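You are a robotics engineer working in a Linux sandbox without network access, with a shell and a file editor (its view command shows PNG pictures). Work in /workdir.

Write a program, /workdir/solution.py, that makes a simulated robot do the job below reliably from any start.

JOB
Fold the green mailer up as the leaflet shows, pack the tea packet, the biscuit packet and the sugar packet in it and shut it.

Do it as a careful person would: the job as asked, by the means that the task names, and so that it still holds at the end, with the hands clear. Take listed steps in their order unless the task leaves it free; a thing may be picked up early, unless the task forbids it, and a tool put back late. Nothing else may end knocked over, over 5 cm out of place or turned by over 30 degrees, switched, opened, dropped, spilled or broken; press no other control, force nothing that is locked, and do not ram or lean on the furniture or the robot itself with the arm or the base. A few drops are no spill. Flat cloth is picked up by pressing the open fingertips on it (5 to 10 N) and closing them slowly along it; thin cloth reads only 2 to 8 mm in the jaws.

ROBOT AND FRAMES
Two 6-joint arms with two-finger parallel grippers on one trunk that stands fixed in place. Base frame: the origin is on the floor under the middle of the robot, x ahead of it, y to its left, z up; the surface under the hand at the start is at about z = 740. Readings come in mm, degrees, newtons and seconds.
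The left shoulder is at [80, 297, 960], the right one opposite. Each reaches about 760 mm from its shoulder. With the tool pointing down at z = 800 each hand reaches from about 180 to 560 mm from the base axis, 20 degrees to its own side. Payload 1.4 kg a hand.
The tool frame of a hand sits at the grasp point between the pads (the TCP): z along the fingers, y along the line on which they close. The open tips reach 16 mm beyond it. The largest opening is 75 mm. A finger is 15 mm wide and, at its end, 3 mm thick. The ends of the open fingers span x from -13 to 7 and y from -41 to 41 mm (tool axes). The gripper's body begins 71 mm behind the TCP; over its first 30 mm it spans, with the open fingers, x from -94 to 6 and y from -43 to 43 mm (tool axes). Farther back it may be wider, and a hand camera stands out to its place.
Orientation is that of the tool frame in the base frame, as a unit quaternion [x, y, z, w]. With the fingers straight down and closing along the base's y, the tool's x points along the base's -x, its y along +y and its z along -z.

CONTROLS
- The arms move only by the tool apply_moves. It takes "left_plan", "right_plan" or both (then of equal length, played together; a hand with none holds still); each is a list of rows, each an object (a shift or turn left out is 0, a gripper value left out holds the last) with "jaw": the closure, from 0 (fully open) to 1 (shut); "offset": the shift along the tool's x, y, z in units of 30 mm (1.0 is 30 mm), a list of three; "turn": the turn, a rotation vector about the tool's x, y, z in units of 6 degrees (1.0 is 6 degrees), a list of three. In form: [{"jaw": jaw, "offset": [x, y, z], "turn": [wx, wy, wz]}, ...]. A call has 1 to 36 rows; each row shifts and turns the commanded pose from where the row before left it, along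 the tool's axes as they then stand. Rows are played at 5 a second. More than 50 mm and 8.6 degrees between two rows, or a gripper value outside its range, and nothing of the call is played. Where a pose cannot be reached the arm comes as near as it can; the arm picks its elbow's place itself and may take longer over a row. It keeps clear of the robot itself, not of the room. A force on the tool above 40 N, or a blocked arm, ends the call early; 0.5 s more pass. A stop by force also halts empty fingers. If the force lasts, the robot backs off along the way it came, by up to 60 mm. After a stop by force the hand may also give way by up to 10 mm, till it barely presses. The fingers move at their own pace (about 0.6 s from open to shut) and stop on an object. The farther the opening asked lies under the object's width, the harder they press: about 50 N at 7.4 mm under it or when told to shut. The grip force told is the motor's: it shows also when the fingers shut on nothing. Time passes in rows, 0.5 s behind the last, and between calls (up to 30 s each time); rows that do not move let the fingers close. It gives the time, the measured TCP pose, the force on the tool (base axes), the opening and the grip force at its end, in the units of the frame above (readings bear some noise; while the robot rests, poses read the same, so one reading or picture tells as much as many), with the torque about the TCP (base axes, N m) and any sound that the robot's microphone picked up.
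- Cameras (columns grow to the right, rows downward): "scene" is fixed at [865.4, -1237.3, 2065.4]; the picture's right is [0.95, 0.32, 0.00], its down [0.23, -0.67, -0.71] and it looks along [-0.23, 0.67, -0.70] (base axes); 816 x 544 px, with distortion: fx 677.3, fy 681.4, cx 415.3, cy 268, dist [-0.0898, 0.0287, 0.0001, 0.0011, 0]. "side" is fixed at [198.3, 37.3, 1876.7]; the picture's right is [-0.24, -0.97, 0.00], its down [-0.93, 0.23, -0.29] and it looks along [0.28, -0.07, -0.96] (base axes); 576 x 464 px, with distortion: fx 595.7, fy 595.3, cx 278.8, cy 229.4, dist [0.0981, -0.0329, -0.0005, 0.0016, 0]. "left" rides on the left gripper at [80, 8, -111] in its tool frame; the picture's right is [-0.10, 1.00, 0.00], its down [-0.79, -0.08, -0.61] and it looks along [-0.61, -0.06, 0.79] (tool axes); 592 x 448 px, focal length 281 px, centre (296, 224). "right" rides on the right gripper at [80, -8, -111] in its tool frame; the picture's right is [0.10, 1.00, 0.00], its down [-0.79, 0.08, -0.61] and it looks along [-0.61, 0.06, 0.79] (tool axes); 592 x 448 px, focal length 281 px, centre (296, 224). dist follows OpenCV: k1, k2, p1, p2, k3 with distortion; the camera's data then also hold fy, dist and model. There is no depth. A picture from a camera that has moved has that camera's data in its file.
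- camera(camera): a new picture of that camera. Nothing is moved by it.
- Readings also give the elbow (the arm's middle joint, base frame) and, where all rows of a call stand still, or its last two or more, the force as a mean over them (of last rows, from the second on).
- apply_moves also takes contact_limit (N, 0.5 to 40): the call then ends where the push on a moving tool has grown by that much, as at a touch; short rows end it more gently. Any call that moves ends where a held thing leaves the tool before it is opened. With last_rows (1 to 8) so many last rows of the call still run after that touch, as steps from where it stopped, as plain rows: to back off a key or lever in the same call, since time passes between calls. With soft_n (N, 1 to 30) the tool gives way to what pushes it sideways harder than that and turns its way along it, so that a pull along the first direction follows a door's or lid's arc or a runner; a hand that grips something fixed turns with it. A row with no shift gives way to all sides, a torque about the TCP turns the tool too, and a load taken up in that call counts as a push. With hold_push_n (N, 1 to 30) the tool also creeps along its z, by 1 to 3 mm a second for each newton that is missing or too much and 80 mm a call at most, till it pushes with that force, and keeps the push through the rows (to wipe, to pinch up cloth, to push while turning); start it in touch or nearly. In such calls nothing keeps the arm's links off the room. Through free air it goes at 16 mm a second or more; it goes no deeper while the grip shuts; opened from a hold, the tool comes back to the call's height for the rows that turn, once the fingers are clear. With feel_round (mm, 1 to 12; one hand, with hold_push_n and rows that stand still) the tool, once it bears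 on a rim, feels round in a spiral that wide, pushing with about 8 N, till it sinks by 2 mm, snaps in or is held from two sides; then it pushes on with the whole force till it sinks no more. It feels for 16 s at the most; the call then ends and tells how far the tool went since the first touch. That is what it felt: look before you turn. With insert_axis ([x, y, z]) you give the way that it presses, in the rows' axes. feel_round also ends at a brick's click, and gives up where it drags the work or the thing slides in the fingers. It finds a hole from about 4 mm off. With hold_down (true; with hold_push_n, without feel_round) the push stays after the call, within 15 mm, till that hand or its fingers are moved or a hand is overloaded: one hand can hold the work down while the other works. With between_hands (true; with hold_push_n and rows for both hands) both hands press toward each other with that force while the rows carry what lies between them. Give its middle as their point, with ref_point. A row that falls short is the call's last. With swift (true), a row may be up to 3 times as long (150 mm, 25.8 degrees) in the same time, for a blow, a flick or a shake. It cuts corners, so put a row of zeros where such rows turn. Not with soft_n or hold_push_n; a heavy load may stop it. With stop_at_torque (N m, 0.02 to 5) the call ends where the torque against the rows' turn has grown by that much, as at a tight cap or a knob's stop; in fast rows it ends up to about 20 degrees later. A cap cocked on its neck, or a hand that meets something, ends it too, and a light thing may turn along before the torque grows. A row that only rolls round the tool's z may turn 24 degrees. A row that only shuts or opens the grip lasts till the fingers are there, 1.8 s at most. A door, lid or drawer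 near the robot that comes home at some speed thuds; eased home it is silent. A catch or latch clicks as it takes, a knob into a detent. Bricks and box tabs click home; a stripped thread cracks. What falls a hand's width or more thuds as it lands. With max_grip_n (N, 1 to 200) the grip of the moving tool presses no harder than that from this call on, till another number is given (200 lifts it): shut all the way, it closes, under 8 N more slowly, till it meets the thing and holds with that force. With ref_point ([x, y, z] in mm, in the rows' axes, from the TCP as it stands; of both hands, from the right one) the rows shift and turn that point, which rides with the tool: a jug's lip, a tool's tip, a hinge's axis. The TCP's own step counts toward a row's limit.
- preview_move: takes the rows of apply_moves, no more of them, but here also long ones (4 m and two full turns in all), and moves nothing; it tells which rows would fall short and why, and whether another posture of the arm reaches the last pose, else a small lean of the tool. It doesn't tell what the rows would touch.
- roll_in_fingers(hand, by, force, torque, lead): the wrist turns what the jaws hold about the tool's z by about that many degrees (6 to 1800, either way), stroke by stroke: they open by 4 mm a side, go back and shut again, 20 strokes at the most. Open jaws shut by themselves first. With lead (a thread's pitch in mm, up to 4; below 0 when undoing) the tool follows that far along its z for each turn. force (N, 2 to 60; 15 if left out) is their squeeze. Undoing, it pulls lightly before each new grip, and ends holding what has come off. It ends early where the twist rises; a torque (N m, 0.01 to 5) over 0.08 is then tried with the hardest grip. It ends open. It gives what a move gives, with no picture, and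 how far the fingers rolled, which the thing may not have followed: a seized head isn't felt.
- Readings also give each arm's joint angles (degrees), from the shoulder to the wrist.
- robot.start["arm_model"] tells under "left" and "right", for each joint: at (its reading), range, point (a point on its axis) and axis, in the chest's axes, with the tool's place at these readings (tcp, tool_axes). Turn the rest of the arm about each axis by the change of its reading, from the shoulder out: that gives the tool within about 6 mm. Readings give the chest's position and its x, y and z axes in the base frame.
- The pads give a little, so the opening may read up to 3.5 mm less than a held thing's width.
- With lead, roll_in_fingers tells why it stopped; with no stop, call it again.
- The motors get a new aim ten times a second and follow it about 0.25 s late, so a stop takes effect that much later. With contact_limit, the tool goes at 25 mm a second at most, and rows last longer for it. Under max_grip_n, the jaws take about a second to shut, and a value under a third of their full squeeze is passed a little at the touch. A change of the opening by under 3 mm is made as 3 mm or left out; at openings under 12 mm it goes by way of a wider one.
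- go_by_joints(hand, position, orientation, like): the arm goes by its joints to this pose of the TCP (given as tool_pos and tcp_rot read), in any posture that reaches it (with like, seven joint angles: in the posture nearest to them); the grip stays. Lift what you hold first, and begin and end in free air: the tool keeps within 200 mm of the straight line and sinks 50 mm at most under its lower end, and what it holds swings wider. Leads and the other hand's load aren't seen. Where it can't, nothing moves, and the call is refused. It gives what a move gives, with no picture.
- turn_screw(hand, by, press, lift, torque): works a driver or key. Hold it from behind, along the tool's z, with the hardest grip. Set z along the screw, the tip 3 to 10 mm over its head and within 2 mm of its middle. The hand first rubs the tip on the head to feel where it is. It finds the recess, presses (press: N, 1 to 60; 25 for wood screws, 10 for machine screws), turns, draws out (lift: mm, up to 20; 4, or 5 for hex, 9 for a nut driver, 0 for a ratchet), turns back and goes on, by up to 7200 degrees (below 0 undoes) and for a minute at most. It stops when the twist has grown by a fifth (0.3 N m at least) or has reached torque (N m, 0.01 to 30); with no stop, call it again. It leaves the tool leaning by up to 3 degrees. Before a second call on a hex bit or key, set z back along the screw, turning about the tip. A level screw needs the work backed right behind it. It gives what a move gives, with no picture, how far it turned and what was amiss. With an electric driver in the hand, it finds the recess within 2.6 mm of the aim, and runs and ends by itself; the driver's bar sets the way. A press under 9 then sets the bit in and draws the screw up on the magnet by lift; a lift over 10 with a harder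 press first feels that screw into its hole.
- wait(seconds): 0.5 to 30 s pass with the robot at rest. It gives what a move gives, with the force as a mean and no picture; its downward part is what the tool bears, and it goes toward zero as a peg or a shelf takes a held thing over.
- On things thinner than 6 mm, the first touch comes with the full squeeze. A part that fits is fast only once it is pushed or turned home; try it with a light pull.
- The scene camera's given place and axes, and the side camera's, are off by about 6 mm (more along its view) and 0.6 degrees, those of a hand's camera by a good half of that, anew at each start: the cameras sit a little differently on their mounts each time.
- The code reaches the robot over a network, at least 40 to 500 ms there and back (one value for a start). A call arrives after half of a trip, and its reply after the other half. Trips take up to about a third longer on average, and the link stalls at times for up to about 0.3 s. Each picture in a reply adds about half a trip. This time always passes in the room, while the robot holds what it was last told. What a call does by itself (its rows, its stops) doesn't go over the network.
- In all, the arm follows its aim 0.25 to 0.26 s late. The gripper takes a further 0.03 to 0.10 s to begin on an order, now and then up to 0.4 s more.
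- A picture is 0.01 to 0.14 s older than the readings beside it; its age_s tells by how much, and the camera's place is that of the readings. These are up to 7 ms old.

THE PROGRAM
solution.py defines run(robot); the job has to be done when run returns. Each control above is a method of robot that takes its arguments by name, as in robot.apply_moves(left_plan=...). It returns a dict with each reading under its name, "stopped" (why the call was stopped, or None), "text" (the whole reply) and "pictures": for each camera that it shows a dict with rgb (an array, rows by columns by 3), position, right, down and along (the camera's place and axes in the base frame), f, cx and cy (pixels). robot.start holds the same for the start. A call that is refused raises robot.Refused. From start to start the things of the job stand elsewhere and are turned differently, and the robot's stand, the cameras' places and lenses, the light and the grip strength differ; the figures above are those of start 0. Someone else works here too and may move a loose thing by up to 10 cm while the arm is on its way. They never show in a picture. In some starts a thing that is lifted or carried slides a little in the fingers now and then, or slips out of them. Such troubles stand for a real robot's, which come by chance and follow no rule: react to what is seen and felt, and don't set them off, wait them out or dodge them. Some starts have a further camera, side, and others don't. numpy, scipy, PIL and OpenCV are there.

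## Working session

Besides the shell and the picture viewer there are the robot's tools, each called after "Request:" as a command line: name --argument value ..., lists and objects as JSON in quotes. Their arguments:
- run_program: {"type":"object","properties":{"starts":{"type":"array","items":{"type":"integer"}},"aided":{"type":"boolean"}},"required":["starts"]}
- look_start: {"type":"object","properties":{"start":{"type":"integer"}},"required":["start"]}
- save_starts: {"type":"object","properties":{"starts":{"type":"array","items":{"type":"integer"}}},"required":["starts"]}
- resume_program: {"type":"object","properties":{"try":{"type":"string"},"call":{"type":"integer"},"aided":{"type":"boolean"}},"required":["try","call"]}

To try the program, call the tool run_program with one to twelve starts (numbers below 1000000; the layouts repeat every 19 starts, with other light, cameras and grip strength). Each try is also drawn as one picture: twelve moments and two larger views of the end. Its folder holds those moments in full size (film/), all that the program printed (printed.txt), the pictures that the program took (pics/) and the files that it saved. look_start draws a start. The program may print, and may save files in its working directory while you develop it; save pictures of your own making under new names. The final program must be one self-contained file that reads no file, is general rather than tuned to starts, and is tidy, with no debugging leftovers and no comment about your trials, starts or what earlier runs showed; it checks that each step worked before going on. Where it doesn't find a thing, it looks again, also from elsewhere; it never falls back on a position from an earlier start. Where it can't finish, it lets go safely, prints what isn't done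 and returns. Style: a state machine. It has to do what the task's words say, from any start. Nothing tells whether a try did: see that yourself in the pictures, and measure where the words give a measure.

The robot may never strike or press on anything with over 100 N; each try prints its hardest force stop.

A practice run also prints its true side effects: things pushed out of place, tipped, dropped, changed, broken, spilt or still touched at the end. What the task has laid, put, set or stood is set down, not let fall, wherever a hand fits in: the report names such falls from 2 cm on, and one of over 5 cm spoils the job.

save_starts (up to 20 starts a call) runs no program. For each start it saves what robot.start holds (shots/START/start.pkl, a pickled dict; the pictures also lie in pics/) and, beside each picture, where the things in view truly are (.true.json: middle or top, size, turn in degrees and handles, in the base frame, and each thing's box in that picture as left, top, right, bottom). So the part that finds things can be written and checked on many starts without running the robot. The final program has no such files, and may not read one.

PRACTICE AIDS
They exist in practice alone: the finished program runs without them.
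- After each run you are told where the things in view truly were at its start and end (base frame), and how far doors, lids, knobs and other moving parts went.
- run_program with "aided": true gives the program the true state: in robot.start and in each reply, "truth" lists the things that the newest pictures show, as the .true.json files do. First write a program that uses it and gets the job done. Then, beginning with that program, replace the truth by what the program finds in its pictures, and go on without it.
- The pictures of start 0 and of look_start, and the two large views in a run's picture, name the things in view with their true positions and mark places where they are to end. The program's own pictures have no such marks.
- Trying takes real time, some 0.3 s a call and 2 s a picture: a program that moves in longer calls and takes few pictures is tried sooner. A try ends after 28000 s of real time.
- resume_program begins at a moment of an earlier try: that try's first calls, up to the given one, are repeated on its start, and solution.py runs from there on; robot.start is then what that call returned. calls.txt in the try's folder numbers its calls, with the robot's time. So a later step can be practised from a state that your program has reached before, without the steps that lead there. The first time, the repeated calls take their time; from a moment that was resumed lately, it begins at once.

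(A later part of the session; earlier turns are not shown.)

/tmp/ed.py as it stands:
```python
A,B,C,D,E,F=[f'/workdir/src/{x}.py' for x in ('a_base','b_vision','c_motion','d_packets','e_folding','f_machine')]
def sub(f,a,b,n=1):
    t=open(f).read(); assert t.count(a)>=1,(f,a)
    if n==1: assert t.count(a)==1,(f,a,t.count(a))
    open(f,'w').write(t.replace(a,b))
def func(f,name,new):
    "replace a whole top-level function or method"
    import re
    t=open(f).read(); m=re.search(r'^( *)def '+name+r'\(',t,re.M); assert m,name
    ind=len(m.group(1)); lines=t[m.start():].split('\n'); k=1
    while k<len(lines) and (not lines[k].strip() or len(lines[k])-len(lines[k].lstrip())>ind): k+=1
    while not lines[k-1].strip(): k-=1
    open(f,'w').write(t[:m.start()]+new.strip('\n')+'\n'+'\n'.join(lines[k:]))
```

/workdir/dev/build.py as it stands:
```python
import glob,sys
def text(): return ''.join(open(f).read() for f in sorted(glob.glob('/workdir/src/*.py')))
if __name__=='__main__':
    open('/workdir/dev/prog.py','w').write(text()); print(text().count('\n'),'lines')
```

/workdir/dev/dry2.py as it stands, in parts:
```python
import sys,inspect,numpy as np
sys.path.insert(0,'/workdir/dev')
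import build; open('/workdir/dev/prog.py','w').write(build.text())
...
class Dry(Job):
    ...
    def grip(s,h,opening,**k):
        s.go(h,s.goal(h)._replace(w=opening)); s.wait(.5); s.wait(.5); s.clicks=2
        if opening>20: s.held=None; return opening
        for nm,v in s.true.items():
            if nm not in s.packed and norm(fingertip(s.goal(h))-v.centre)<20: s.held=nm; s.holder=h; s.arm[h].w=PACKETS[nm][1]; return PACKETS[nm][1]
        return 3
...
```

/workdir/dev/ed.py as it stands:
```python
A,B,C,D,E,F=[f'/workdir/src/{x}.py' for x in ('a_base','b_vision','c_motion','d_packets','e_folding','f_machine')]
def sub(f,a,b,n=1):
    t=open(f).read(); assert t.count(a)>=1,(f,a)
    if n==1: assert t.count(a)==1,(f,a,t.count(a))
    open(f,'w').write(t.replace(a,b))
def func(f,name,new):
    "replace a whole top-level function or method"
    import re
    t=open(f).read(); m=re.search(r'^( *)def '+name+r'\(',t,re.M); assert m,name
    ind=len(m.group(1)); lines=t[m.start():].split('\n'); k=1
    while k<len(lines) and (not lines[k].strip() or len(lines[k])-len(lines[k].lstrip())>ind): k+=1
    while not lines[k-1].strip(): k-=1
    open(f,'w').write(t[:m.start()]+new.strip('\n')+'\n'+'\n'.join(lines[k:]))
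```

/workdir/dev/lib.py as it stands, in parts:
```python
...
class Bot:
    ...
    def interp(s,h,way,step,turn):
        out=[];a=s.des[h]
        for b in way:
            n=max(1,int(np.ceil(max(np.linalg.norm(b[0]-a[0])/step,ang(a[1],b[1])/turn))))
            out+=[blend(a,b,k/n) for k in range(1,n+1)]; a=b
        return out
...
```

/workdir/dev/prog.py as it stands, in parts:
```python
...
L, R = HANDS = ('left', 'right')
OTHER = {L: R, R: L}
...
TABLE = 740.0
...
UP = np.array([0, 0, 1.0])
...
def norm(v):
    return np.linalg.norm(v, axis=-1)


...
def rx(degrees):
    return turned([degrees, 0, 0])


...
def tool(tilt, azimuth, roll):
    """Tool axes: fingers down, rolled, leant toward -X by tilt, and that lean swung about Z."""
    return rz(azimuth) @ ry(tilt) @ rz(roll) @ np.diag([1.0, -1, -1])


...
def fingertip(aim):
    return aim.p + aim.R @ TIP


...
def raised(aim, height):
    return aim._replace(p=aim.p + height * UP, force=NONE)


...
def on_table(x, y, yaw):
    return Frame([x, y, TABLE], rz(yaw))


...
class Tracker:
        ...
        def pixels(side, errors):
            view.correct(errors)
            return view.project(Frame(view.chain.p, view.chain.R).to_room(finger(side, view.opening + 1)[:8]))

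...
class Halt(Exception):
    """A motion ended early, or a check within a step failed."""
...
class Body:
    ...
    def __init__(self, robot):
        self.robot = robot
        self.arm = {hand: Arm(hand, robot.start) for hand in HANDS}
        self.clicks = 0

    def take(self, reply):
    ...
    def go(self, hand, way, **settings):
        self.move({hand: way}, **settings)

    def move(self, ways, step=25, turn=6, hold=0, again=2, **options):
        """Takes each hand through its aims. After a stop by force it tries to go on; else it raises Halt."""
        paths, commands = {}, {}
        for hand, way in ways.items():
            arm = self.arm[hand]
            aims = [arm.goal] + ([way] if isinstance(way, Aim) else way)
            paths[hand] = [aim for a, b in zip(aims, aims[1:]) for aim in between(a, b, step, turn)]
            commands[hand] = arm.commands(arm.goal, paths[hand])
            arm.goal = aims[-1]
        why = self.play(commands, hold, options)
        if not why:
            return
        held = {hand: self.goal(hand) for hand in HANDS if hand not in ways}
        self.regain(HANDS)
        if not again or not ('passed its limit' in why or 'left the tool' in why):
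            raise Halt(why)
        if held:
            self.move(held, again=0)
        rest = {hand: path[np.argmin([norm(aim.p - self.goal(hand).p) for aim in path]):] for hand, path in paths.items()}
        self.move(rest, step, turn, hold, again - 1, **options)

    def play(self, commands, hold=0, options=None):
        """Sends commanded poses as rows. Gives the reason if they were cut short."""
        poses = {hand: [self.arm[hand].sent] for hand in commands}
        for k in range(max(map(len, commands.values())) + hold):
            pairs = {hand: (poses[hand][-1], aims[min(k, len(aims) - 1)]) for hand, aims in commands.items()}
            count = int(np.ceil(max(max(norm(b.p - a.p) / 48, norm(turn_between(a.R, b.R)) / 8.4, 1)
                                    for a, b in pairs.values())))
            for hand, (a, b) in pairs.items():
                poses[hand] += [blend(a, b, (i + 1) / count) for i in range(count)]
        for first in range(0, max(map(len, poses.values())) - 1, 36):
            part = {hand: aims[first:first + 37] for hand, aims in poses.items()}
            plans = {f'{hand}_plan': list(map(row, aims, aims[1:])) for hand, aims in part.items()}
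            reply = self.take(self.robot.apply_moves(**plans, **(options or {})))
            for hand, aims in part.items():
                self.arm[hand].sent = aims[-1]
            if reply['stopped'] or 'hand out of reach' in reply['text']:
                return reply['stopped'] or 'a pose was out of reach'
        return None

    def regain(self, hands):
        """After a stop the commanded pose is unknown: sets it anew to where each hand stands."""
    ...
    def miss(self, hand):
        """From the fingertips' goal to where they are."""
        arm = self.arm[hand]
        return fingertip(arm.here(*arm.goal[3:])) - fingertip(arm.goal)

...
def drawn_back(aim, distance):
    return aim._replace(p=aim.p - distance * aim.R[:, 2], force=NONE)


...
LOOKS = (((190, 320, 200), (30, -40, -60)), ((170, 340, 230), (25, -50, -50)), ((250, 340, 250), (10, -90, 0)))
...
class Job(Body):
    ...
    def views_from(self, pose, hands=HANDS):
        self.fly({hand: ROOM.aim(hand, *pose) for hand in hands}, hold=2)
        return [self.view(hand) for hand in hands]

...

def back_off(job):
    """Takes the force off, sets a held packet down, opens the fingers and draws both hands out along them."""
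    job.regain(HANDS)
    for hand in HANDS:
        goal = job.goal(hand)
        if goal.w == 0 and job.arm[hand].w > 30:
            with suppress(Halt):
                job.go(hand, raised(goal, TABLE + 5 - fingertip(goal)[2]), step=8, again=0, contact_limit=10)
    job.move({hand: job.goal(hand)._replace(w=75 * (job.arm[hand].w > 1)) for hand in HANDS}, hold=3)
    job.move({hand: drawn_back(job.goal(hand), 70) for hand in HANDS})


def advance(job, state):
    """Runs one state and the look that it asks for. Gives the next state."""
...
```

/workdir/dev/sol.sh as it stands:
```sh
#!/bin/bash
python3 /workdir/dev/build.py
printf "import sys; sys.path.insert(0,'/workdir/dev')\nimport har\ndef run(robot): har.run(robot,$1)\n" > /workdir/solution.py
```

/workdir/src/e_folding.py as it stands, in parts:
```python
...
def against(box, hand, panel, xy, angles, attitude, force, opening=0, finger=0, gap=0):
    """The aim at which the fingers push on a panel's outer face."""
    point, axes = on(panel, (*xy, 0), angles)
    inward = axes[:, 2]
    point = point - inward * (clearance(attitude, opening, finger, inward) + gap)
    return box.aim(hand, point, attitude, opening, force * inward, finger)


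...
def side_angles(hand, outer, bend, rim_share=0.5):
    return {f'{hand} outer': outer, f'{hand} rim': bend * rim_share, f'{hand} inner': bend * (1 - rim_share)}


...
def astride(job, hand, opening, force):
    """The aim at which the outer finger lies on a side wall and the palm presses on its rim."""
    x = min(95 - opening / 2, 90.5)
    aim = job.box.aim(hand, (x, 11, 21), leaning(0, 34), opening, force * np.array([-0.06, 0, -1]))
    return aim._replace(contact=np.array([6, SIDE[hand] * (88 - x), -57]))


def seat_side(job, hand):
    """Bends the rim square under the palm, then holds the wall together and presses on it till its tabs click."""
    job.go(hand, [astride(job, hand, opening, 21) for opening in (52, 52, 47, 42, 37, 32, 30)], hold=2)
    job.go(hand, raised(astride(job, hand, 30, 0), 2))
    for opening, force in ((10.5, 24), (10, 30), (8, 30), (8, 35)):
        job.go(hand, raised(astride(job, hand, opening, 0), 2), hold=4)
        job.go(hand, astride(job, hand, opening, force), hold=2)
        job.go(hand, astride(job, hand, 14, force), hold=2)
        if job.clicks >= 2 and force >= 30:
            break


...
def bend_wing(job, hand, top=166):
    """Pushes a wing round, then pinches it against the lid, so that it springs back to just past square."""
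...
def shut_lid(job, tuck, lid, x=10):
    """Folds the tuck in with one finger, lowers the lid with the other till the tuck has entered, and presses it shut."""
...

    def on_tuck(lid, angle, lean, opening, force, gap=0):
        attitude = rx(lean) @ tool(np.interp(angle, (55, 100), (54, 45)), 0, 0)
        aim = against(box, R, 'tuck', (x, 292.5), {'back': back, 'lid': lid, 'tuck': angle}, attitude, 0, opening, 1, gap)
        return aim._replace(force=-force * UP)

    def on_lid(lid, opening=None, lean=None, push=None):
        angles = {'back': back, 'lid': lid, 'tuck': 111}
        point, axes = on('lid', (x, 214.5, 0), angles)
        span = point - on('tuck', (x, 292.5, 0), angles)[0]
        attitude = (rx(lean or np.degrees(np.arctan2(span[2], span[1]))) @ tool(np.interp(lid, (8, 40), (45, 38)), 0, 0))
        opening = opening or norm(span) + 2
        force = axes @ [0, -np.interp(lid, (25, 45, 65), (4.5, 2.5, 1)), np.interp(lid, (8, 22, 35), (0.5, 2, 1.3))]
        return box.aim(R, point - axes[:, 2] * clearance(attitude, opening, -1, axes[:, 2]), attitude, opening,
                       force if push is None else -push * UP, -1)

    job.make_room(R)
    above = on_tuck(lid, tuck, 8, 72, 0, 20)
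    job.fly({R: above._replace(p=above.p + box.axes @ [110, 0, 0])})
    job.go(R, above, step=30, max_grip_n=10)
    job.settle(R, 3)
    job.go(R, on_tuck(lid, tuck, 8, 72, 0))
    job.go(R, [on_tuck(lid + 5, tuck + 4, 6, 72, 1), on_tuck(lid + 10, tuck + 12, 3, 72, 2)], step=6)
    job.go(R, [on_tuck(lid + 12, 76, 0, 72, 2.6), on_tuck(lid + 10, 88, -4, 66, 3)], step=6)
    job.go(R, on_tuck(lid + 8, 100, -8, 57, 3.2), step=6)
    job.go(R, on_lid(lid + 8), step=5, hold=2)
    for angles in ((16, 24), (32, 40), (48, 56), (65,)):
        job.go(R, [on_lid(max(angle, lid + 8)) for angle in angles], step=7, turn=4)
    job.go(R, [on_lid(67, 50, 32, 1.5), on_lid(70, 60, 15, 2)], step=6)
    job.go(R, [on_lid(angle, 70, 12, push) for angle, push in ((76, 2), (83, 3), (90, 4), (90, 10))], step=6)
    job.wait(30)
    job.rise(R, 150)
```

```bash
cd /workdir; cat src/b_vision.py
```

```text
# ---------------------------------------------------------------- pictures

LENS_AXES = np.array([[0.0975, 0.9952, 0], [-0.7870, 0.0771, -0.6122], [-0.6093, 0.0597, 0.7907]]).T
FINGER_SECTIONS = ((16, -4.5, 2), (-11, -28, 9), (-32, -48, 20), (-58, -92, 27))  # z, lowest x, thickness


def mount(hand):
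    """The hand camera's nominal place and axes in the tool frame."""
    mirror = np.diag([1.0, -SIDE[hand], 1])
    return np.array([80.3, 8 * SIDE[hand], -111.4]), mirror @ LENS_AXES @ np.diag([-SIDE[hand], 1.0, 1])


def corners(xs, ys, zs):
    return np.array([(x, y, z) for x in xs for y in ys for z in zs], float)


def finger(side, opening):
    """The corners of a finger in the tool frame, four for each section from its tip on."""
    return np.vstack([corners((x, 6.5), (side * opening / 2, side * (opening / 2 + thick)), (z,))
                      for z, x, thick in FINGER_SECTIONS])


def fill(image, points, value):
    hull = cv2.convexHull(np.round(np.clip(points, -5000, 5000) * 16).astype(np.int32))
    cv2.fillConvexPoly(image, hull, value, shift=4)


class View:
    """A picture with its colour maps and the camera's place."""

    def __init__(self, picture, hand=None, opening=0):
        self.picture, self.hand, self.opening = picture, hand, opening
        self.eye = np.array(picture['position'], float)
        self.axes = Rotation.from_matrix(np.array([picture[k] for k in ('right', 'down', 'along')]).T).as_matrix()
        self.rgb = cv2.GaussianBlur(np.asarray(picture['rgb'], np.float32), (0, 0), 0.7)
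        self.excess, self.total = self.rgb[..., 1] - self.rgb[..., 0], self.rgb.sum(2) + 20
        self.free = np.zeros(self.total.shape, np.uint8)
        self.free[2:-2, 2:-2] = 1
        if hand:
            place, axes = mount(hand)
            gripper = Frame(self.eye - self.axes @ axes.T @ place, self.axes @ axes.T)
            self.q = inverse(hand, gripper.origin, gripper.axes)[0]
            self.mask_gripper(gripper)
        green = (self.excess > 0.06 * self.total) & (self.rgb[..., 1] > self.rgb[..., 2])
        self.votes = (np.where(green, 1, np.where(self.total > 170, -1, -0.3)) * self.free)[::2, ::2].astype(np.float32)

    def mask_gripper(self, gripper):
        hidden = np.zeros_like(self.free)
        fill(hidden, self.project(gripper.to_room(corners((-94, 6), (-52, 52), (-58, -85)))), 1)
        for side in (1, -1):
            fill(hidden, self.project(gripper.to_room(finger(side, self.opening))), 1)
        self.free[cv2.dilate(hidden, cv2.getStructuringElement(cv2.MORPH_ELLIPSE, (29, 29))) > 0] = 0

    def correct(self, errors):
        """Places a hand camera, given the errors of its arm and its mount."""
        self.chain = true_chain(self.hand, self.q, errors)
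        place, axes = mount(self.hand)
        self.eye = self.chain.p + self.chain.R @ (place + errors[LENS_SHIFT])
        self.axes = self.chain.R @ turned(errors[LENS_TURN]) @ axes

    def project(self, points):
        local = (points - self.eye) @ self.axes
        xy = local[..., :2] / np.maximum(local[..., 2:], 1)
        if self.picture.get('dist') is not None:
            square = np.minimum((xy ** 2).sum(-1, keepdims=True), 1)
            xy = xy * (1 + self.picture['dist'][0] * square + self.picture['dist'][1] * square ** 2)
        f = self.picture['f']
        return xy * [f, self.picture.get('fy', f)] + [self.picture['cx'], self.picture['cy']]

    def at_height(self, pixel, z):
        """Where a pixel's ray meets a level plane."""
        ray = self.axes @ [*(pixel - [self.picture['cx'], self.picture['cy']]), self.picture['f']]
        return self.eye + ray * (z - self.eye[2]) / min(ray[2], -1e-3)

    @staticmethod
    def sample(image, pixels):
        pixels = pixels.astype(np.float32).reshape(len(pixels), -1, 2)
        return cv2.remap(image, pixels[..., 0], pixels[..., 1], cv2.INTER_LINEAR) if len(pixels) else pixels[..., 0]


# ---------------------------------------------------------------- the mailer's edges in a picture

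EDGE_STEP = 5.0


def edge_tables():
    """Points along all panels' outlines with their outward normals, and each panel's sides as half planes."""
    points, normals, owners = [], [], []
    planes = np.zeros((len(PANELS), 12, 3))
    planes[..., 2] = -1e3
    for index, panel in enumerate(PANELS.values()):
        for k, (a, b) in enumerate(zip(panel.outline, np.roll(panel.outline, -1, 0))):
            normal, count = np.array([b[1] - a[1], a[0] - b[0]]) / norm(b - a), max(1, round(norm(b - a) / EDGE_STEP))
            planes[index, k] = *normal, -normal @ a
            points += [[*(a + (b - a) * (i + 0.5) / count), 0] for i in range(count)]
            normals += [[*normal, 0]] * count
            owners += [index] * count
    beyond = np.array(points) + 0.3 * np.array(normals) + UP
    within = (planes @ beyond.T < 0).all(1)
    return np.array(points), np.array(normals), np.array(owners), np.where(within.any(0), within.argmax(0), -1), planes


def hangs_on(name, crease):
    return name is not None and (name == crease or hangs_on(PANELS[name].parent, crease))


EDGE_POINT, EDGE_NORMAL, EDGE_OWNER, EDGE_NEIGHBOUR, PANEL_SIDES = edge_tables()
MOVED_BY = np.array([[hangs_on(name, crease) for crease in CREASES] for name in PANELS])
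Edges = namedtuple('Edges', 'point pixel across owner clear size')


class Shape:
    """The mailer at a place with given crease angles."""

    def __init__(self, box, angles):
        self.frames = fold(angles, box)
        self.origins = np.array([frame.origin for frame in self.frames.values()])
        self.axes = np.array([frame.axes for frame in self.frames.values()])

    def crossings(self, eye, points, margin):
        """For each panel and point, where the ray to the point (at 1) crosses that panel."""
        start = ((eye - self.origins)[:, None] @ self.axes)
        ray = (points - eye) @ self.axes
        along = (CARD / 2 - start[..., 2]) / (ray[..., 2] + 1e-9)
        hit = start + along[..., None] * ray
        hit[..., 2] = 1
        return np.where((PANEL_SIDES @ hit.transpose(0, 2, 1) < margin).all(1) & (along > 0), along, np.inf)

    def distance(self, points):
        """How far each point is from the nearest card."""
        local = (points - self.origins[:, None]) @ self.axes
        off_plane = np.abs(local[..., 2] - CARD / 2)
        local[..., 2] = 1
        return np.hypot(off_plane, (PANEL_SIDES @ local.transpose(0, 2, 1)).max(1).clip(0)).min(0) - CARD / 2

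    def edges(self, view):
        """The visible borders of the faces; clear ones have the room or a brown cut edge beside them."""
        axes, origins = self.axes[EDGE_OWNER], self.origins[EDGE_OWNER]
        upper = ((view.eye - origins) * axes[..., 2]).sum(1) > CARD / 2
        point = origins + (axes @ (EDGE_POINT + np.outer(upper * CARD, UP))[..., None])[..., 0]
        outward = (axes @ EDGE_NORMAL[..., None])[..., 0]
        pixel = view.project(point)
        tangent = view.project(point + np.cross(axes[..., 2], outward)) - pixel
        across = tangent[:, ::-1] * [1, -1] / (norm(tangent)[:, None] + 1e-9)
        spread = ((view.project(point + outward) - pixel) * across).sum(1)
        across *= np.sign(spread)[:, None]
        cut_width = ((view.project(point - axes[..., 2] * np.where(upper, CARD, -CARD)[:, None]) - pixel) * across).sum(1)
        creased = EDGE_NEIGHBOUR >= 0
        level = creased & ((self.axes[EDGE_NEIGHBOUR, :, 2] * axes[..., 2]).sum(1) > cs(35))
        keep = np.flatnonzero(~level & (np.abs(spread) > 0.08) & (view.sample(view.free, pixel)[:, 0] > 0))
        pixel_out = (outward / np.maximum(np.abs(spread), 0.3)[:, None])[keep]
        ahead = self.crossings(view.eye, point[keep] - 2 * pixel_out, 1.5)
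        beside = self.crossings(view.eye, point[keep] + 4.5 * pixel_out, 0.5)
        ahead[EDGE_OWNER[keep], np.arange(len(keep))] = np.inf
        alone = np.isinf(beside).all(0)
        seen = (ahead.min(0) > 1) & (alone | creased[keep] | (beside.min(0) > 1.02) | (cut_width[keep] > 1))
        clear = (alone | (~creased & (cut_width > 1))[keep])[seen]
        keep = keep[seen]
        return Edges(point[keep], pixel[keep], across[keep], EDGE_OWNER[keep], clear, norm(tangent[keep]) * EDGE_STEP)

    def overlap(self, view):
        """Green pixels less other pixels within the silhouette."""
        mask = np.zeros(view.votes.shape, np.uint8)
        for name, frame in self.frames.items():
            outline = PANELS[name].outline
            fill(mask, view.project(frame.to_room(np.c_[outline, np.full(len(outline), CARD / 2)])) / 2, 1)
        return 4 * cv2.mean(view.votes, mask)[0] * cv2.countNonZero(mask)

    def support(self, view, reach):
        """Pixels of border that the picture confirms, less those that it denies."""
        edges = self.edges(view)
        strength = match(view, edges, reach)[1]
        return (edges.size * np.where(edges.clear, strength - 0.45, 0.6 * (strength - 0.35))).sum()


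def match(view, edges, reach):
    """For each edge point, the offset (pixels) to the best border within reach and its strength from 0 to 1."""
    steps = np.arange(-int(reach) - 4, int(reach) + 5.0)
    pixels = edges.pixel[:, None] + steps[:, None] * edges.across[:, None]
    excess, total = view.sample(view.excess, pixels), view.sample(view.total, pixels)

    def at(profile, shift):
        return profile[:, 3 + shift:len(steps) - 3 + shift]

    chroma = excess / np.maximum(total, 1)
    inner = np.maximum(at(chroma, -2), at(chroma, -3))
    outer = np.minimum.reduce([at(chroma, k) for k in (1, 2, 3)])
    fall = (at(excess, -1) - at(excess, 1)) / np.maximum(at(excess, -3), 10) * (outer < 0.6 * inner)
    shade = np.abs(np.log(np.maximum(at(total, 1), 1) / np.maximum(at(total, -1), 1))) * (outer > 0.05)
    response = np.maximum(fall / 0.45, shade / 0.16 * ~edges.clear[:, None]) * (inner > 0.065)
    before, here, after = response[:, :-2], response[:, 1:-1], response[:, 2:]
    offsets = steps[4:-4] + 0.5 * (before - after) / np.minimum(before - 2 * here + after, -1e-6)
    strength = np.minimum(here, 1) * (here >= before) * (here >= after) * (view.sample(view.free, pixels)[:, 4:-4] > 0)
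    strength *= np.exp(-0.5 * (np.clip(offsets, -99, 99) / reach) ** 2)
    best = np.arange(len(strength)), strength.argmax(1)
    return np.clip(offsets[best], -reach - 1, reach + 1), strength[best]


# ---------------------------------------------------------------- estimating the mailer's state and the arms' errors

POSTURE_SPREAD = np.array([0.05, 0.06, 0.06, 0.17, 0.2, 0.17])  # joint errors that differ for each picture
EDGE_NOISE, TIP_NOISE = 1.6, 0.5  # pixels


def twists(pivots, axes):
    """Per degree about each axis, the velocity of the point at the origin and the angular velocity."""
    spin = np.radians(axes)
    return np.hstack([np.cross(pivots, spin), spin])


def shifts(axes):
    return np.hstack([axes, np.zeros_like(axes)])


def first_knowledge(hand):
    """The inverse covariance of an arm's errors. They nearly cancel at the TCP in the middle of the working area."""
    chain = forward(hand, inverse(hand, *ROOM.aim(hand, (200, 370, 130), (0, 0, 0))[:2])[0])
    at_tcp = np.hstack([np.radians(np.cross(chain.axes, chain.p - chain.pivots)).T, np.eye(3), np.zeros((3, 6))])
    return np.diag(ARM_SPREAD ** -2.0) + at_tcp.T @ at_tcp / 4 ** 2


class Tracker:
    """What is known of the mailer's place and creases, and of the errors in the arms and their cameras."""

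    def __init__(self):
        self.errors = np.zeros((len(HANDS), len(ARM_SPREAD)))
        self.knowledge = block_diag(*map(first_knowledge, HANDS))
        self.box = None
        self.angles = dict.fromkeys(CREASES, 0.0)
        self.fixed = set()
        self.confirmed = 0.0

    def fix(self, angles):
        """Notes the angles of creases that can no longer move."""
        self.angles.update(angles)
        self.fixed |= set(angles)

    def place(self, view):
        if view.hand:
            view.correct(self.errors[HANDS.index(view.hand)])
        return view

    def sight_fingertips(self, views):
        """Learns how a camera sits on its hand from where the dark, open fingertips are in its pictures."""
        view, arm, count = views[0], HANDS.index(views[0].hand), len(ARM_SPREAD)
        light = np.log(np.max([each.total for each in views], 0))

        def pixels(side, errors):
            view.correct(errors)
            return view.project(Frame(view.chain.p, view.chain.R).to_room(finger(side, view.opening + 1)[:8]))

        for side in (1, -1):
            outline, shape = pixels(side, self.errors[arm]), np.zeros((4 * 36, 4 * 44), np.float32)
            x, y = np.round(outline[2]).astype(int) - [22, 10]
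            fill(shape, 4 * (outline - [x, y]) + 1.5, 1)
            kernel = cv2.GaussianBlur(shape, (0, 0), 9) - cv2.GaussianBlur(shape, (0, 0), 4)
            patch = cv2.resize(light[y - 16:y + 52, x - 16:x + 60], None, fx=4, fy=4)
            offset = np.array(cv2.minMaxLoc(cv2.matchTemplate(patch, kernel, cv2.TM_CCOEFF))[3]) / 4 - 16
            rows = np.zeros((2, 2, count))
            rows[:, arm] = np.array([pixels(side, self.errors[arm] + unit)[2] - outline[2] for unit in np.eye(count)]).T
            rows = rows.reshape(2, -1) / TIP_NOISE
            self.knowledge = self.knowledge + rows.T @ rows
            self.errors = self.errors + np.linalg.solve(self.knowledge, rows.T @ offset / TIP_NOISE).reshape(2, -1)

    def search(self, views, starts, step):
        """Slides and turns the mailer from each starting place till its silhouette covers the most green."""
        def climb(box, step):
            def score(frame):
                shape = Shape(frame, self.angles)
                return sum(shape.overlap(view) for view in views)

            best = score(box)
            while step > 2:
                middle = box.to_room([0, 40, 0])
                trials = [Frame(middle + shift + rz(turn) @ (box.origin - middle), rz(turn) @ box.axes)
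                          for shift, turn in (((s * step * x, s * step * y, 0), s * step * t / 3)
                                              for x, y, t in np.eye(3) for s in (1, -1))]
                scores = [score(trial) for trial in trials]
                if max(scores) > best:
                    best, box = max(scores), trials[int(np.argmax(scores))]
                else:
                    step /= 2
            return best, box

        self.box = max((climb(box, step) for box in starts), key=lambda result: result[0])[1]

    def refine(self, views, reaches, spreads, tipping=0.15):
        """Fits the model's edges to the pictures. Gives the arms' errors and what is then known of them."""
        sizes = [len(ARM_SPREAD)] * 2 + [6, len(CREASES)] + [6] * len(views)
        left, right, body, creases, *postures = np.split(np.arange(sum(sizes)), np.cumsum(sizes)[:-1])
        spread = np.concatenate([[30, 30, 0.4, tipping, tipping, 10], [spreads.get(name, 0.3) for name in CREASES],
                                 np.tile(POSTURE_SPREAD, len(views))])
        prior, x = block_diag(self.knowledge, np.diag(spread ** -2.0)), np.zeros(sum(sizes))
        level, angles = on_table(*self.box.origin[:2], self.box.yaw), np.array(list(self.angles.values()))
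        for reach in reaches:
            shape, normal, gradient, found, expected = Shape(self.box, self.angles), prior.copy(), -prior @ x, 0, 0
            for view, posture in zip(views, postures):
                arm = left if view.hand == L else right
                view.correct(self.errors.ravel()[arm] + x[arm] + np.r_[x[posture], np.zeros(9)])
                edges = shape.edges(view)
                offset, strength = match(view, edges, reach)
                rows = np.zeros((len(offset), len(x)))
                rows[:, np.r_[arm, body, creases]] = self.sensitivity(view, shape, edges)
                rows[:, posture] = rows[:, arm[JOINTS]]
                weight = (strength > 0.35) * strength * np.where(edges.clear, 1, 0.35) / EDGE_NOISE ** 2
                weight /= 1 + (offset / (0.4 * reach)) ** 2
                normal += rows.T @ (rows * weight[:, None])
                gradient += rows.T @ (weight * offset)
                found += (edges.clear & (strength > 0.5)).sum()
                expected += edges.clear.sum()
            covariance = np.linalg.inv(normal)
            x += covariance @ gradient
            self.box = Frame(level.origin + x[body[:3]], turned(x[body[3:]]) @ level.axes)
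            self.angles = dict(zip(CREASES, angles + x[creases]))
        self.confirmed = found / max(expected, 40)
        return self.errors + x[np.array([left, right])], np.linalg.inv(covariance[:body[0], :body[0]])

    @staticmethod
    def sensitivity(view, shape, edges):
        """How far each edge point moves across its edge per unit of each arm error and each mailer variable."""
        slope = np.stack([((view.project(edges.point + 0.1 * axis) - edges.pixel) * edges.across).sum(1) / 0.1
                          for axis in np.eye(3)], 1)
        wrench = np.hstack([slope, np.cross(edges.point, slope)])
        chain, frames = view.chain, [shape.frames[name] for name in CREASES]
        arm = np.vstack([twists(chain.pivots, chain.axes), shifts(np.eye(3)), shifts(chain.R.T),
                         twists(view.eye, chain.R.T)])
        body = np.vstack([shifts(np.eye(3)), twists(shape.origins[0], np.eye(3))])
        hinges = twists([frame.to_room([*PANELS[name].pivot, CARD / 2]) for name, frame in zip(CREASES, frames)],
                        [frame.axes @ [*PANELS[name].axis, 0] for name, frame in zip(CREASES, frames)])
        return np.hstack([-wrench @ arm.T, wrench @ body.T, wrench @ hinges.T * MOVED_BY[edges.owner]])

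    def find(self, views):
        """Looks for the mailer anywhere on the table. Tells whether enough green was seen."""
        points = np.array([view.at_height(2.0 * pixel[::-1], TABLE) for view in views
                           for pixel in np.argwhere(view.votes > 0)[::23]]).reshape(-1, 3)
        points = points[(np.abs(points[:, :2] - [420, 0]) < [330, 450]).all(1)]
        if len(points) < 30:
            return False
        middle = np.median(points, 0)
        self.search(views, [Frame(middle - rz(yaw) @ [0, 70, 0], rz(yaw)) for yaw in range(0, 360, 45)], 40)
        return True

    def follow(self, views, choices):
        """Finds the mailer near where it was. Each of the choices lists angles that some creases may now have."""
        def score(angles):
            shape = Shape(self.box, {**self.angles, **angles})
            return sum(shape.support(view, 3) + 0.15 * shape.overlap(view) for view in views)

        spreads = {name: 5 if abs(angle) > 8 else 2 for name, angle in self.angles.items() if name not in self.fixed}
        loose = {**spreads, **{name: 15 for options in choices for name in options[0]}}
        self.search(views, [self.box], 12)
        self.refine(views, (14, 10, 7, 5, 4), loose)
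        for reaches in ((8, 6, 4, 3), (4, 3, 2, 2)):
            for options in choices:
                self.angles.update(max([{}] + options, key=score))
            self.refine(views, reaches, spreads)

    def calibrate(self, views):
        """Learns the arms' errors from pictures of the flat blank. Tells whether the pictures confirm the fit."""
        learnt = self.refine(views, (40, 40, 30, 30, 22, 22, 16, 16, 12, 8, 6, 4, 3, 2, 2), {})
        if self.confirmed > 0.7:
            self.errors, self.knowledge = learnt
        return self.confirmed > 0.7


# ---------------------------------------------------------------- finding packets

WRAPPERS = {'tea': (47, 10, 0.55), 'biscuit': (4, 13, 0.45), 'sugar': (219, 25, 0.2)}  # hue, its range, saturation
Packet = namedtuple('Packet', 'centre yaw misfit')


def packet_corners(name, centre, yaw):
    half = np.array(PACKETS[name]) / 2
    return corners(*zip(-half, half)) @ rz(yaw).T + centre


def coloured(view, name):
    hue, saturation, value = cv2.split(cv2.cvtColor(view.rgb / 255, cv2.COLOR_RGB2HSV))
    middle, span, least = WRAPPERS[name]
    return ((np.abs(wrap(hue - middle)) < span) & (saturation > least) & (value > 0.1)) * view.free


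def outside(hull_points, pixels):
    """Signed distance of pixels from the convex hull of some points."""
    hull = hull_points[cv2.convexHull(hull_points.astype(np.float32), returnPoints=False)[:, 0]]
    side = np.roll(hull, -1, 0) - hull
    normal = side[:, ::-1] * [1, -1] / (norm(side)[:, None] + 1e-9)
    return (pixels @ normal.T - (hull * normal).sum(1)).max(1)


def wrapper_outlines(view, name):
    """The largest patches of a wrapper's colour: for each, the unhidden part of its convex outline, and its area."""
    mask, unhidden = coloured(view, name), cv2.erode(view.free, np.ones((7, 7), np.uint8))
    count, labels = cv2.connectedComponents(cv2.dilate(mask, np.ones((5, 5), np.uint8)))
    sizes = np.bincount(labels[mask > 0], minlength=count)
    for label in np.argsort(-sizes)[:min(4, (sizes >= 30).sum())]:
        blob = np.zeros_like(mask)
        fill(blob, np.argwhere((labels == label) & (mask > 0))[:, ::-1], 1)
        border = cv2.findContours(blob, cv2.RETR_EXTERNAL, cv2.CHAIN_APPROX_NONE)[0][0][:, 0].astype(float)
        border = border[view.sample(unhidden, border)[:, 0] > 0]
        if len(border) >= 20:
            yield border, blob.sum()


def find_packet(view, name):
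    """The packet that lies flat on the table, from the outline of its coloured wrapper, or None."""
    z, found = TABLE + PACKETS[name][2] / 2, []
    for border, size in wrapper_outlines(view, name):
        start = view.at_height(border.mean(0), z)
        if not (100 < start[0] < 850 and abs(start[1]) < 700):
            continue

        def outline(x):
            return view.project(packet_corners(name, [*x[:2], z], x[2]))

        best = min((least_squares(lambda x: outside(outline(x), border) + 0.5, [*start[:2], yaw], loss='soft_l1', max_nfev=25)
                    for yaw in (0, 45, 90, 135)), key=lambda result: result.cost)
        error = np.abs(best.fun).mean() * norm(start - view.eye) / view.picture['f']
        if size > 0.7 * cv2.contourArea(cv2.convexHull(outline(best.x).astype(np.float32))) and error < 2.5:
            found.append(Packet(np.array([*best.x[:2], z]), best.x[2], error))
    return min(found, key=lambda packet: packet.misfit, default=None)


def near_end(view, name):
    """The middle of the lower edge of a held packet's end that faces the hand's camera, or None."""
    for border, _ in wrapper_outlines(view, name):
        a, b = (view.at_height(border[np.argmin(border @ [side, 1])], TABLE) - view.eye for side in (1, -1))
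        return view.eye + (a + b) / 2 * PACKETS[name][1] / max(norm(a - b), 1)
    return None
```

```bash
cd /workdir; cat > /tmp/e2.py <<'EOF'
import sys; sys.path.insert(0,'/workdir/dev')
from ed import *
sub(C,'''        rest = {hand: path[np.argmin([norm(aim.p - self.goal(hand).p) for aim in path]):] for hand, path in paths.items()}
''','''        rest = {hand: path[np.argmin([norm(aim.p - self.goal(hand).p) + norm(aim.force) / 2 for aim in path]):]
                for hand, path in paths.items()}
''')
sub(C,'''        poses = {hand: [self.arm[hand].sent] for hand in commands}
''','''        poses, self.working = {hand: [self.arm[hand].sent] for hand in commands}, next(iter(commands))
''')
sub(C,"        self.clicks = 0\n","        self.clicks, self.working = 0, R\n")
sub(B,'''        pixels = pixels.astype(np.float32).reshape(len(pixels), -1, 2)
        return cv2.remap(image, pixels[..., 0], pixels[..., 1], cv2.INTER_LINEAR) if len(pixels) else pixels[..., 0]''',
'''        pixels = (pixels[:, None] if pixels.ndim == 2 else pixels).astype(np.float32)
        return cv2.remap(image, pixels[..., 0], pixels[..., 1], cv2.INTER_LINEAR) if len(pixels) else pixels[..., 0]''')
func(F,'back_off','''def back_off(job):
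    """Takes the force off, sets a held packet down, and draws the opened hands out, the working one first."""
    job.regain(HANDS)
    for hand in (job.working, OTHER[job.working]):
        goal, opening = job.goal(hand), job.arm[hand].w
        if goal.w == 0 and opening > 30:
            with suppress(Halt):
                job.go(hand, raised(goal, TABLE + 5 - fingertip(goal)[2]), step=8, again=0, contact_limit=10)
        job.grip(hand, min(75, opening + 32) * (opening > 1))
        goal = job.goal(hand)
        if fingertip(goal)[2] < TABLE + 150:
            job.go(hand, drawn_back(goal, np.clip((fingertip(goal)[2] - TABLE - 110) / goal.R[2, 2], 70, 120)))
''')
sub(E,"""        job.go(hand, raised(astride(job, hand, opening, 0), 2), hold=4)
        job.go(hand, astride(job, hand, opening, force), hold=2)
        job.go(hand, astride(job, hand, 14, force), hold=2)""","""        job.go(hand, raised(astride(job, hand, opening, 0), 2), hold=4, again=4)
        job.go(hand, astride(job, hand, opening, force), hold=2, again=4)
        job.go(hand, astride(job, hand, 14, force), hold=2, again=4)""")
sub(E,'''    def on_tuck(lid, angle, lean, opening, force, gap=0):
        attitude = rx(lean) @ tool(np.interp(angle, (55, 100), (54, 45)), 0, 0)
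        aim = against(box, R, 'tuck', (x, 292.5), {'back': back, 'lid': lid, 'tuck': angle}, attitude, 0, opening, 1, gap)
        return aim._replace(force=-force * UP)
''','''    def on_tuck(forward, angle, lean, opening, force, gap=0):
        attitude = rx(lean + max(lid, 0)) @ tool(np.interp(angle, (55, 100), (54, 45)), 0, 0)
        angles = {'back': back, 'lid': lid + forward, 'tuck': max(angle, tuck)}
        aim = against(box, R, 'tuck', (x, 292.5), angles, attitude, 0, opening, 1, gap)
        return aim._replace(force=box.axes @ rx(max(lid, 0)) @ (-force * UP))
''')
sub(E,'''    above = on_tuck(lid, tuck, 8, 72, 0, 20)''','''    above = on_tuck(0, tuck, 8, 72, 0, 20)''')
sub(E,'''    job.go(R, on_tuck(lid, tuck, 8, 72, 0))
    job.go(R, [on_tuck(lid + 5, tuck + 4, 6, 72, 1), on_tuck(lid + 10, tuck + 12, 3, 72, 2)], step=6)
    job.go(R, [on_tuck(lid + 12, 76, 0, 72, 2.6), on_tuck(lid + 10, 88, -4, 66, 3)], step=6)
    job.go(R, on_tuck(lid + 8, 100, -8, 57, 3.2), step=6)
''','''    job.go(R, on_tuck(0, tuck, 8, 72, 0))
    job.go(R, [on_tuck(5, tuck + 4, 6, 72, 1), on_tuck(10, tuck + 12, 3, 72, 2)], step=6)
    job.go(R, [on_tuck(12, max(76, tuck + 12), 0, 72, 2.6), on_tuck(10, 88, -4, 66, 3)], step=6)
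    job.go(R, on_tuck(8, 100, -8, 57, 3.2), step=6)
''')
sub(E,'''        job.go(R, [on_lid(max(angle, lid + 8)) for angle in angles], step=7, turn=4)
''','''        job.go(R, [on_lid(max(angle, lid + 8)) for angle in angles], step=7, turn=4)
        if job.miss(R) @ box.axes @ rx(angles[-1])[:, 1] > 13:
            raise Halt('the lid does not come down')
''')
sub(E,"(4.5, 2.5, 1)","(4.2, 2.5, 1)")
EOF
python3 /tmp/e2.py; cat > /tmp/d2.py <<'EOF'
import sys; sys.path.insert(0,'/workdir/dev')
import dry2
from dry2 import *
base={'back':90,'lid':-9,'front':90}
for h in HANDS: base.update({**side_angles(h,90,180),f'{h} front ear':90,f'{h} back ear':90})
for box in (on_table(410,10,-90),on_table(424,10,-84),on_table(424,10,-96)):
    j=Dry(12); j.tracker.angles.update(base); j.tracker.box=box; j.true={}; j.views_from(LOOKS[0]); print('box',box.origin,box.yaw)
    for h in (R,L):
        bend_wing(j,h); j.tracker.angles[f'{h} wing']=97; j.views_from(LOOKS[0])
    for lid,tuck in ((1,52),(20,70),(35,80)):
        print(lid,tuck); j.tracker.angles.update(lid=lid,tuck=tuck); shut_lid(j,tuck,lid); j.views_from(LOOKS[0])
EOF
python3 /tmp/d2.py
```

```text
box [410.  10. 740.] -90.0
1 52
20 70
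   rise:883 < shut_lid:1718 |  | r:tuck=-1,f-3,1/5
35 80
   rise:883 < shut_lid:1718 |  | r:tuck=-1,body,1/5 r:lid=7,f-3,2/5
box [424.  10. 740.] -84.0
1 52
20 70
   rise:883 < shut_lid:1718 |  | r:tuck=-1,f-3,1/5
35 80
   rise:883 < shut_lid:1718 |  | r:tuck=-1,body,1/5 r:lid=7,f-3,2/5
box [424.  10. 740.] -96.00000000000001
   fly:1011 < bend_wing:1641 | ik left=1(12/13 [  -1.   51.   51.   87.   41. -101.]) 
   bend_wing:1645 | ik left=4(0/5 [  -1.   53.   52.   84.   38. -102.]) 
1 52
20 70
   rise:883 < shut_lid:1718 |  | r:tuck=-1,f-3,1/5
35 80
   rise:883 < shut_lid:1718 |  | r:tuck=-1,body,1/5 r:lid=7,f-3,2/5
```

```bash
cd /workdir; sed -i 's/rx(angles\[-1\])\[:, 1\] > 13:/rx(angles[-1])[:, 1] > 11.5:/' src/e_folding.py; dev/sol.sh "cheat=False"; cat solution.py
```

```text
1980 lines
import sys; sys.path.insert(0,'/workdir/dev')
import har
def run(robot): har.run(robot,cheat=False)
```

Request:
run_program --starts '[61,68,70,71,72,73,74,41,21,29,47,38]' --aided true

```text
start 61: the program ran to its end; ended at 1160 s after 552 calls; force stops 0; side effects: none; picture: runs/094_start61/film.png
truly, at the start (base frame, mm): green mailer middle [470.0, 54.0, 741.0], turned -46.0 degrees; tea packet middle [378.0, 435.0, 748.0], turned 65.0 degrees; green mailer inside top [473.0, 57.0, 743.0], turned -46.0 degrees; biscuit packet middle [427.0, 309.0, 748.0], turned 179.0 degrees; sugar packet middle [382.0, -350.0, 748.0], turned -48.0 degrees; green mailer left front ear middle [322.0, 72.0, 741.0], turned to -0.0 degrees (shut 90.0, open 0.0); green mailer front wall middle [402.0, -12.0, 741.0], turned to 0.0 degrees (shut 90.0, open 0.0); green mailer left inner wall middle [325.0, 204.0, 741.0], turned to 0.0 degrees (shut 90.0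, open 0.0); green mailer left wall top middle [352.0, 176.0, 741.0], turned to 0.0 degrees (shut 90.0, open 0.0); green mailer left outer wall middle [380.0, 148.0, 741.0], turned to -0.0 degrees (shut 90.0, open 0.0); green mailer right front ear middle [483.0, -95.0, 741.0], turned to -0.0 degrees (shut 90.0, open 0.0); green mailer left back ear middle [457.0, 203.0, 741.0], turned to 0.0 degrees (shut 90.0, open 0.0); green mailer left lid wing middle [530.0, 264.0, 741.0], turned to 0.0 degrees (shut 90.0, open 0.0); green mailer right outer wall middle [561.0, -39.0, 741.0], turned to -0.0 degrees (shut 90.0, open 0.0); green mailer back wall middle [539.0, 121.0, 741.0], turned to -0.0 degrees (shut 90.0, open 0.0); green mailer right wall top middle [588.0, -68.0, 741.0], turned to 0.0 degrees (shut 90.0, open 0.0)
truly, at the end (base frame, mm): green mailer middle [428.0, 17.0, 741.0], turned -93.0 degrees; tea packet middle [427.0, 19.0, 751.0], turned -4.0 degrees; green mailer inside top [432.0, 17.0, 743.0], turned -93.0 degrees; biscuit packet middle [429.0, 19.0, 768.0], turned 176.0 degrees; sugar packet middle [431.0, 14.0, 784.0], turned 0.0 degrees; green mailer left wall top middle [432.0, 107.0, 815.0], turned to 90.0 degrees (shut 90.0, open 0.0); green mailer right wall top middle [423.0, -73.0, 814.0], turned to 91.6 degrees (shut 90.0, open 0.0); green mailer left front ear middle [400.0, 109.0, 777.0], turned to 89.5 degrees (shut 90.0, open 0.0); green mailer right front ear middle [390.0, -71.0, 777.0], turned to 89.5 degrees (shut 90.0, open 0.0); green mailer left outer wall middle [433.0, 110.0, 778.0], turned to 89.6 degrees (shut 90.0, open 0.0); green mailer left lid wing middle [433.0, 95.0, 785.0], turned to 97.9 degrees (shut 90.0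, open 0.0); green mailer left inner wall middle [432.0, 103.0, 779.0], turned to 89.4 degrees (shut 90.0, open 0.0); green mailer right outer wall middle [422.0, -76.0, 778.0], turned to 89.6 degrees (shut 90.0, open 0.0); green mailer right inner wall middle [423.0, -69.0, 778.0], turned to 87.8 degrees (shut 90.0, open 0.0); green mailer right lid wing middle [425.0, -61.0, 785.0], turned to 97.8 degrees (shut 90.0, open 0.0); green mailer left back ear middle [464.0, 105.0, 776.0], turned to 89.5 degrees (shut 90.0, open 0.0)
truly, parts that move: green mailer left front ear turns from 90 (shut) to 0 (open) degrees: -0 at the start, -43 to 146.1 on the way, 89.5 at the end; green mailer front wall turns from 90 (shut) to 0 (open) degrees: 0 at the start, 0 to 150.7 on the way, 89.4 at the end; green mailer left inner wall turns from 90 (shut) to 0 (open) degrees: 0 at the start, 0 to 110.7 on the way, 89.4 at the end; green mailer left wall top turns from 90 (shut) to 0 (open) degrees: 0 at the start, 0 to 98.5 on the way, 90 at the end; green mailer left outer wall turns from 90 (shut) to 0 (open) degrees: -0 at the start, -0 to 90.4 on the way, 89.6 at the end; green mailer right front ear turns from 90 (shut) to 0 (open) degrees: -0 at the start, -43.3 to 147.7 on the way, 89.5 at the end; green mailer left back ear turns from 90 (shut) to 0 (open) degrees: 0 at the start, -29.1 to 151.5 on the way, 89.5 at the end; green mailer left lid wing turns from 90 (shut) to 0 (open) degrees: 0 at the start, 0 to 168.9 on the way, 97.9 at the end

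start 68: the program ran to its end; ended at 1348 s after 601 calls; force stops 0; side effects: tea packet was let fall 4 cm into its place; sugar packet was let fall 4 cm into its place; picture: runs/094_start68/film.png
truly, at the start (base frame, mm): green mailer middle [401.0, -124.0, 741.0], turned -90.0 degrees; tea packet middle [392.0, 214.0, 748.0], turned 139.0 degrees; green mailer inside top [405.0, -124.0, 743.0], turned -90.0 degrees; biscuit packet middle [569.0, 248.0, 748.0], turned 82.0 degrees; sugar packet middle [570.0, -335.0, 748.0], turned -106.0 degrees; green mailer right outer wall middle [401.0, -254.0, 741.0], turned to -0.0 degrees (shut 90.0, open 0.0); green mailer right wall top middle [402.0, -294.0, 741.0], turned to 0.0 degrees (shut 90.0, open 0.0); green mailer right front ear middle [307.0, -241.0, 741.0], turned to -0.0 degrees (shut 90.0, open 0.0); green mailer right inner wall middle [402.0, -333.0, 741.0], turned to 0.0 degrees (shut 90.0, open 0.0); green mailer left inner wall middle [400.0, 85.0, 741.0], turned to 0.0 degrees (shut 90.0, open 0.0); green mailer right back ear middle [495.0, -240.0, 741.0], turned to 0.0 degrees (shut 90.0, open 0.0); green mailer left wall top middle [400.0, 46.0, 741.0], turned to 0.0 degrees (shut 90.0, open 0.0); green mailer front wall middle [306.0, -124.0, 741.0], turned to -0.0 degrees (shut 90.0, open 0.0); green mailer left front ear middle [306.0, -8.0, 741.0], turned to -0.0 degrees (shut 90.0, open 0.0); green mailer left outer wall middle [400.0, 6.0, 741.0], turned to -0.0 degrees (shut 90.0, open 0.0); green mailer back wall middle [497.0, -124.0, 741.0], turned to -0.0 degrees (shut 90.0, open 0.0)
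truly, at the end (base frame, mm): green mailer middle [412.0, 7.0, 741.0], turned -93.0 degrees; tea packet middle [466.0, 132.0, 748.0], turned 179.0 degrees; green mailer inside top [416.0, 7.0, 743.0], turned -93.0 degrees; biscuit packet middle [392.0, 156.0, 748.0], turned -115.0 degrees; sugar packet middle [391.0, 115.0, 776.0], turned 179.0 degrees; green mailer right lid wing middle [450.0, -102.0, 871.0], turned to 25.8 degrees (shut 90.0, open 0.0); green mailer left lid wing middle [473.0, 113.0, 872.0], turned to 0.1 degrees (shut 90.0, open 0.0); green mailer left wall top middle [416.0, 97.0, 815.0], turned to 89.9 degrees (shut 90.0, open 0.0); green mailer right wall top middle [407.0, -83.0, 815.0], turned to 90.3 degrees (shut 90.0, open 0.0); green mailer left front ear middle [384.0, 99.0, 777.0], turned to 89.5 degrees (shut 90.0, open 0.0); green mailer right front ear middle [375.0, -81.0, 777.0], turned to 89.5 degrees (shut 90.0, open 0.0); green mailer left outer wall middle [416.0, 100.0, 778.0], turned to 89.6 degrees (shut 90.0, open 0.0); green mailer left inner wall middle [416.0, 93.0, 779.0], turned to 89.6 degrees (shut 90.0, open 0.0); green mailer right outer wall middle [407.0, -86.0, 778.0], turned to 89.6 degrees (shut 90.0, open 0.0); green mailer right inner wall middle [407.0, -79.0, 779.0], turned to 89.1 degrees (shut 90.0, open 0.0); green mailer left back ear middle [448.0, 95.0, 776.0], turned to 89.5 degrees (shut 90.0, open 0.0)
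truly, parts that move: green mailer right outer wall turns from 90 (shut) to 0 (open) degrees: -0 at the start, -0.5 to 90.4 on the way, 89.6 at the end; green mailer right wall top turns from 90 (shut) to 0 (open) degrees: 0 at the start, 0 to 99 on the way, 90.3 at the end; green mailer right front ear turns from 90 (shut) to 0 (open) degrees: -0 at the start, -24.4 to 145.9 on the way, 89.5 at the end; green mailer right inner wall turns from 90 (shut) to 0 (open) degrees: 0 at the start, -0.1 to 99.1 on the way, 89.1 at the end; green mailer left inner wall turns from 90 (shut) to 0 (open) degrees: 0 at the start, -0.1 to 100 on the way, 89.6 at the end; green mailer right back ear turns from 90 (shut) to 0 (open) degrees: 0 at the start, -12.8 to 159.4 on the way, 89.5 at the end; green mailer left wall top turns from 90 (shut) to 0 (open) degrees: 0 at the start, 0 to 97 on the way, 89.9 at the end; green mailer front wall turns from 90 (shut) to 0 (open) degrees: -0 at the start, -0 to 145.1 on the way, 89.9 at the end

start 70: the program ran to its end; ended at 1400 s after 622 calls; force stops 0; side effects: none; picture: runs/094_start70/film.png
truly, at the start (base frame, mm): green mailer middle [421.0, 25.0, 741.0], turned -101.0 degrees; tea packet middle [420.0, 459.0, 748.0], turned -10.0 degrees; green mailer inside top [425.0, 24.0, 743.0], turned -101.0 degrees; biscuit packet middle [582.0, 301.0, 748.0], turned 170.0 degrees; sugar packet middle [393.0, -291.0, 748.0], turned -59.0 degrees; green mailer right front ear middle [306.0, -71.0, 741.0], turned to -0.0 degrees (shut 90.0, open 0.0); green mailer right outer wall middle [396.0, -103.0, 741.0], turned to -0.0 degrees (shut 90.0, open 0.0); green mailer right wall top middle [388.0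, -142.0, 741.0], turned to 0.0 degrees (shut 90.0, open 0.0); green mailer right inner wall middle [381.0, -180.0, 741.0], turned to 0.0 degrees (shut 90.0, open 0.0); green mailer front wall middle [328.0, 43.0, 741.0], turned to 0.0 degrees (shut 90.0, open 0.0); green mailer left front ear middle [352.0, 157.0, 741.0], turned to -0.0 degrees (shut 90.0, open 0.0); green mailer right back ear middle [491.0, -108.0, 741.0], turned to 0.0 degrees (shut 90.0, open 0.0); green mailer left inner wall middle [462.0, 230.0, 741.0], turned to 0.0 degrees (shut 90.0, open 0.0); green mailer left wall top middle [455.0, 191.0, 741.0], turned to 0.0 degrees (shut 90.0, open 0.0); green mailer left outer wall middle [447.0, 152.0, 741.0], turned to -0.0 degrees (shut 90.0, open 0.0); green mailer back wall middle [515.0, 6.0, 741.0], turned to -0.0 degrees (shut 90.0, open 0.0)
truly, at the end (base frame, mm): green mailer middle [415.0, 9.0, 741.0], turned -91.0 degrees; tea packet middle [415.0, 14.0, 751.0], turned -3.0 degrees; green mailer inside top [419.0, 9.0, 743.0], turned -91.0 degrees; biscuit packet middle [421.0, 16.0, 768.0], turned 176.0 degrees; sugar packet middle [419.0, 11.0, 784.0], turned 0.0 degrees; green mailer left wall top middle [417.0, 99.0, 815.0], turned to 89.3 degrees (shut 90.0, open 0.0); green mailer right wall top middle [414.0, -81.0, 815.0], turned to 89.8 degrees (shut 90.0, open 0.0); green mailer left lid wing middle [486.0, 117.0, 871.0], turned to 0.1 degrees (shut 90.0, open 0.0); green mailer left front ear middle [384.0, 100.0, 777.0], turned to 89.5 degrees (shut 90.0, open 0.0); green mailer right lid wing middle [493.0, -99.0, 869.0], turned to -24.2 degrees (shut 90.0, open 0.0); green mailer right front ear middle [381.0, -80.0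, 777.0], turned to 89.5 degrees (shut 90.0, open 0.0); green mailer left outer wall middle [417.0, 103.0, 778.0], turned to 89.6 degrees (shut 90.0, open 0.0); green mailer left inner wall middle [417.0, 96.0, 779.0], turned to 90.1 degrees (shut 90.0, open 0.0); green mailer right outer wall middle [414.0, -84.0, 778.0], turned to 89.6 degrees (shut 90.0, open 0.0); green mailer right inner wall middle [414.0, -77.0, 779.0], turned to 89.7 degrees (shut 90.0, open 0.0); green mailer left back ear middle [450.0, 99.0, 777.0], turned to 89.5 degrees (shut 90.0, open 0.0)
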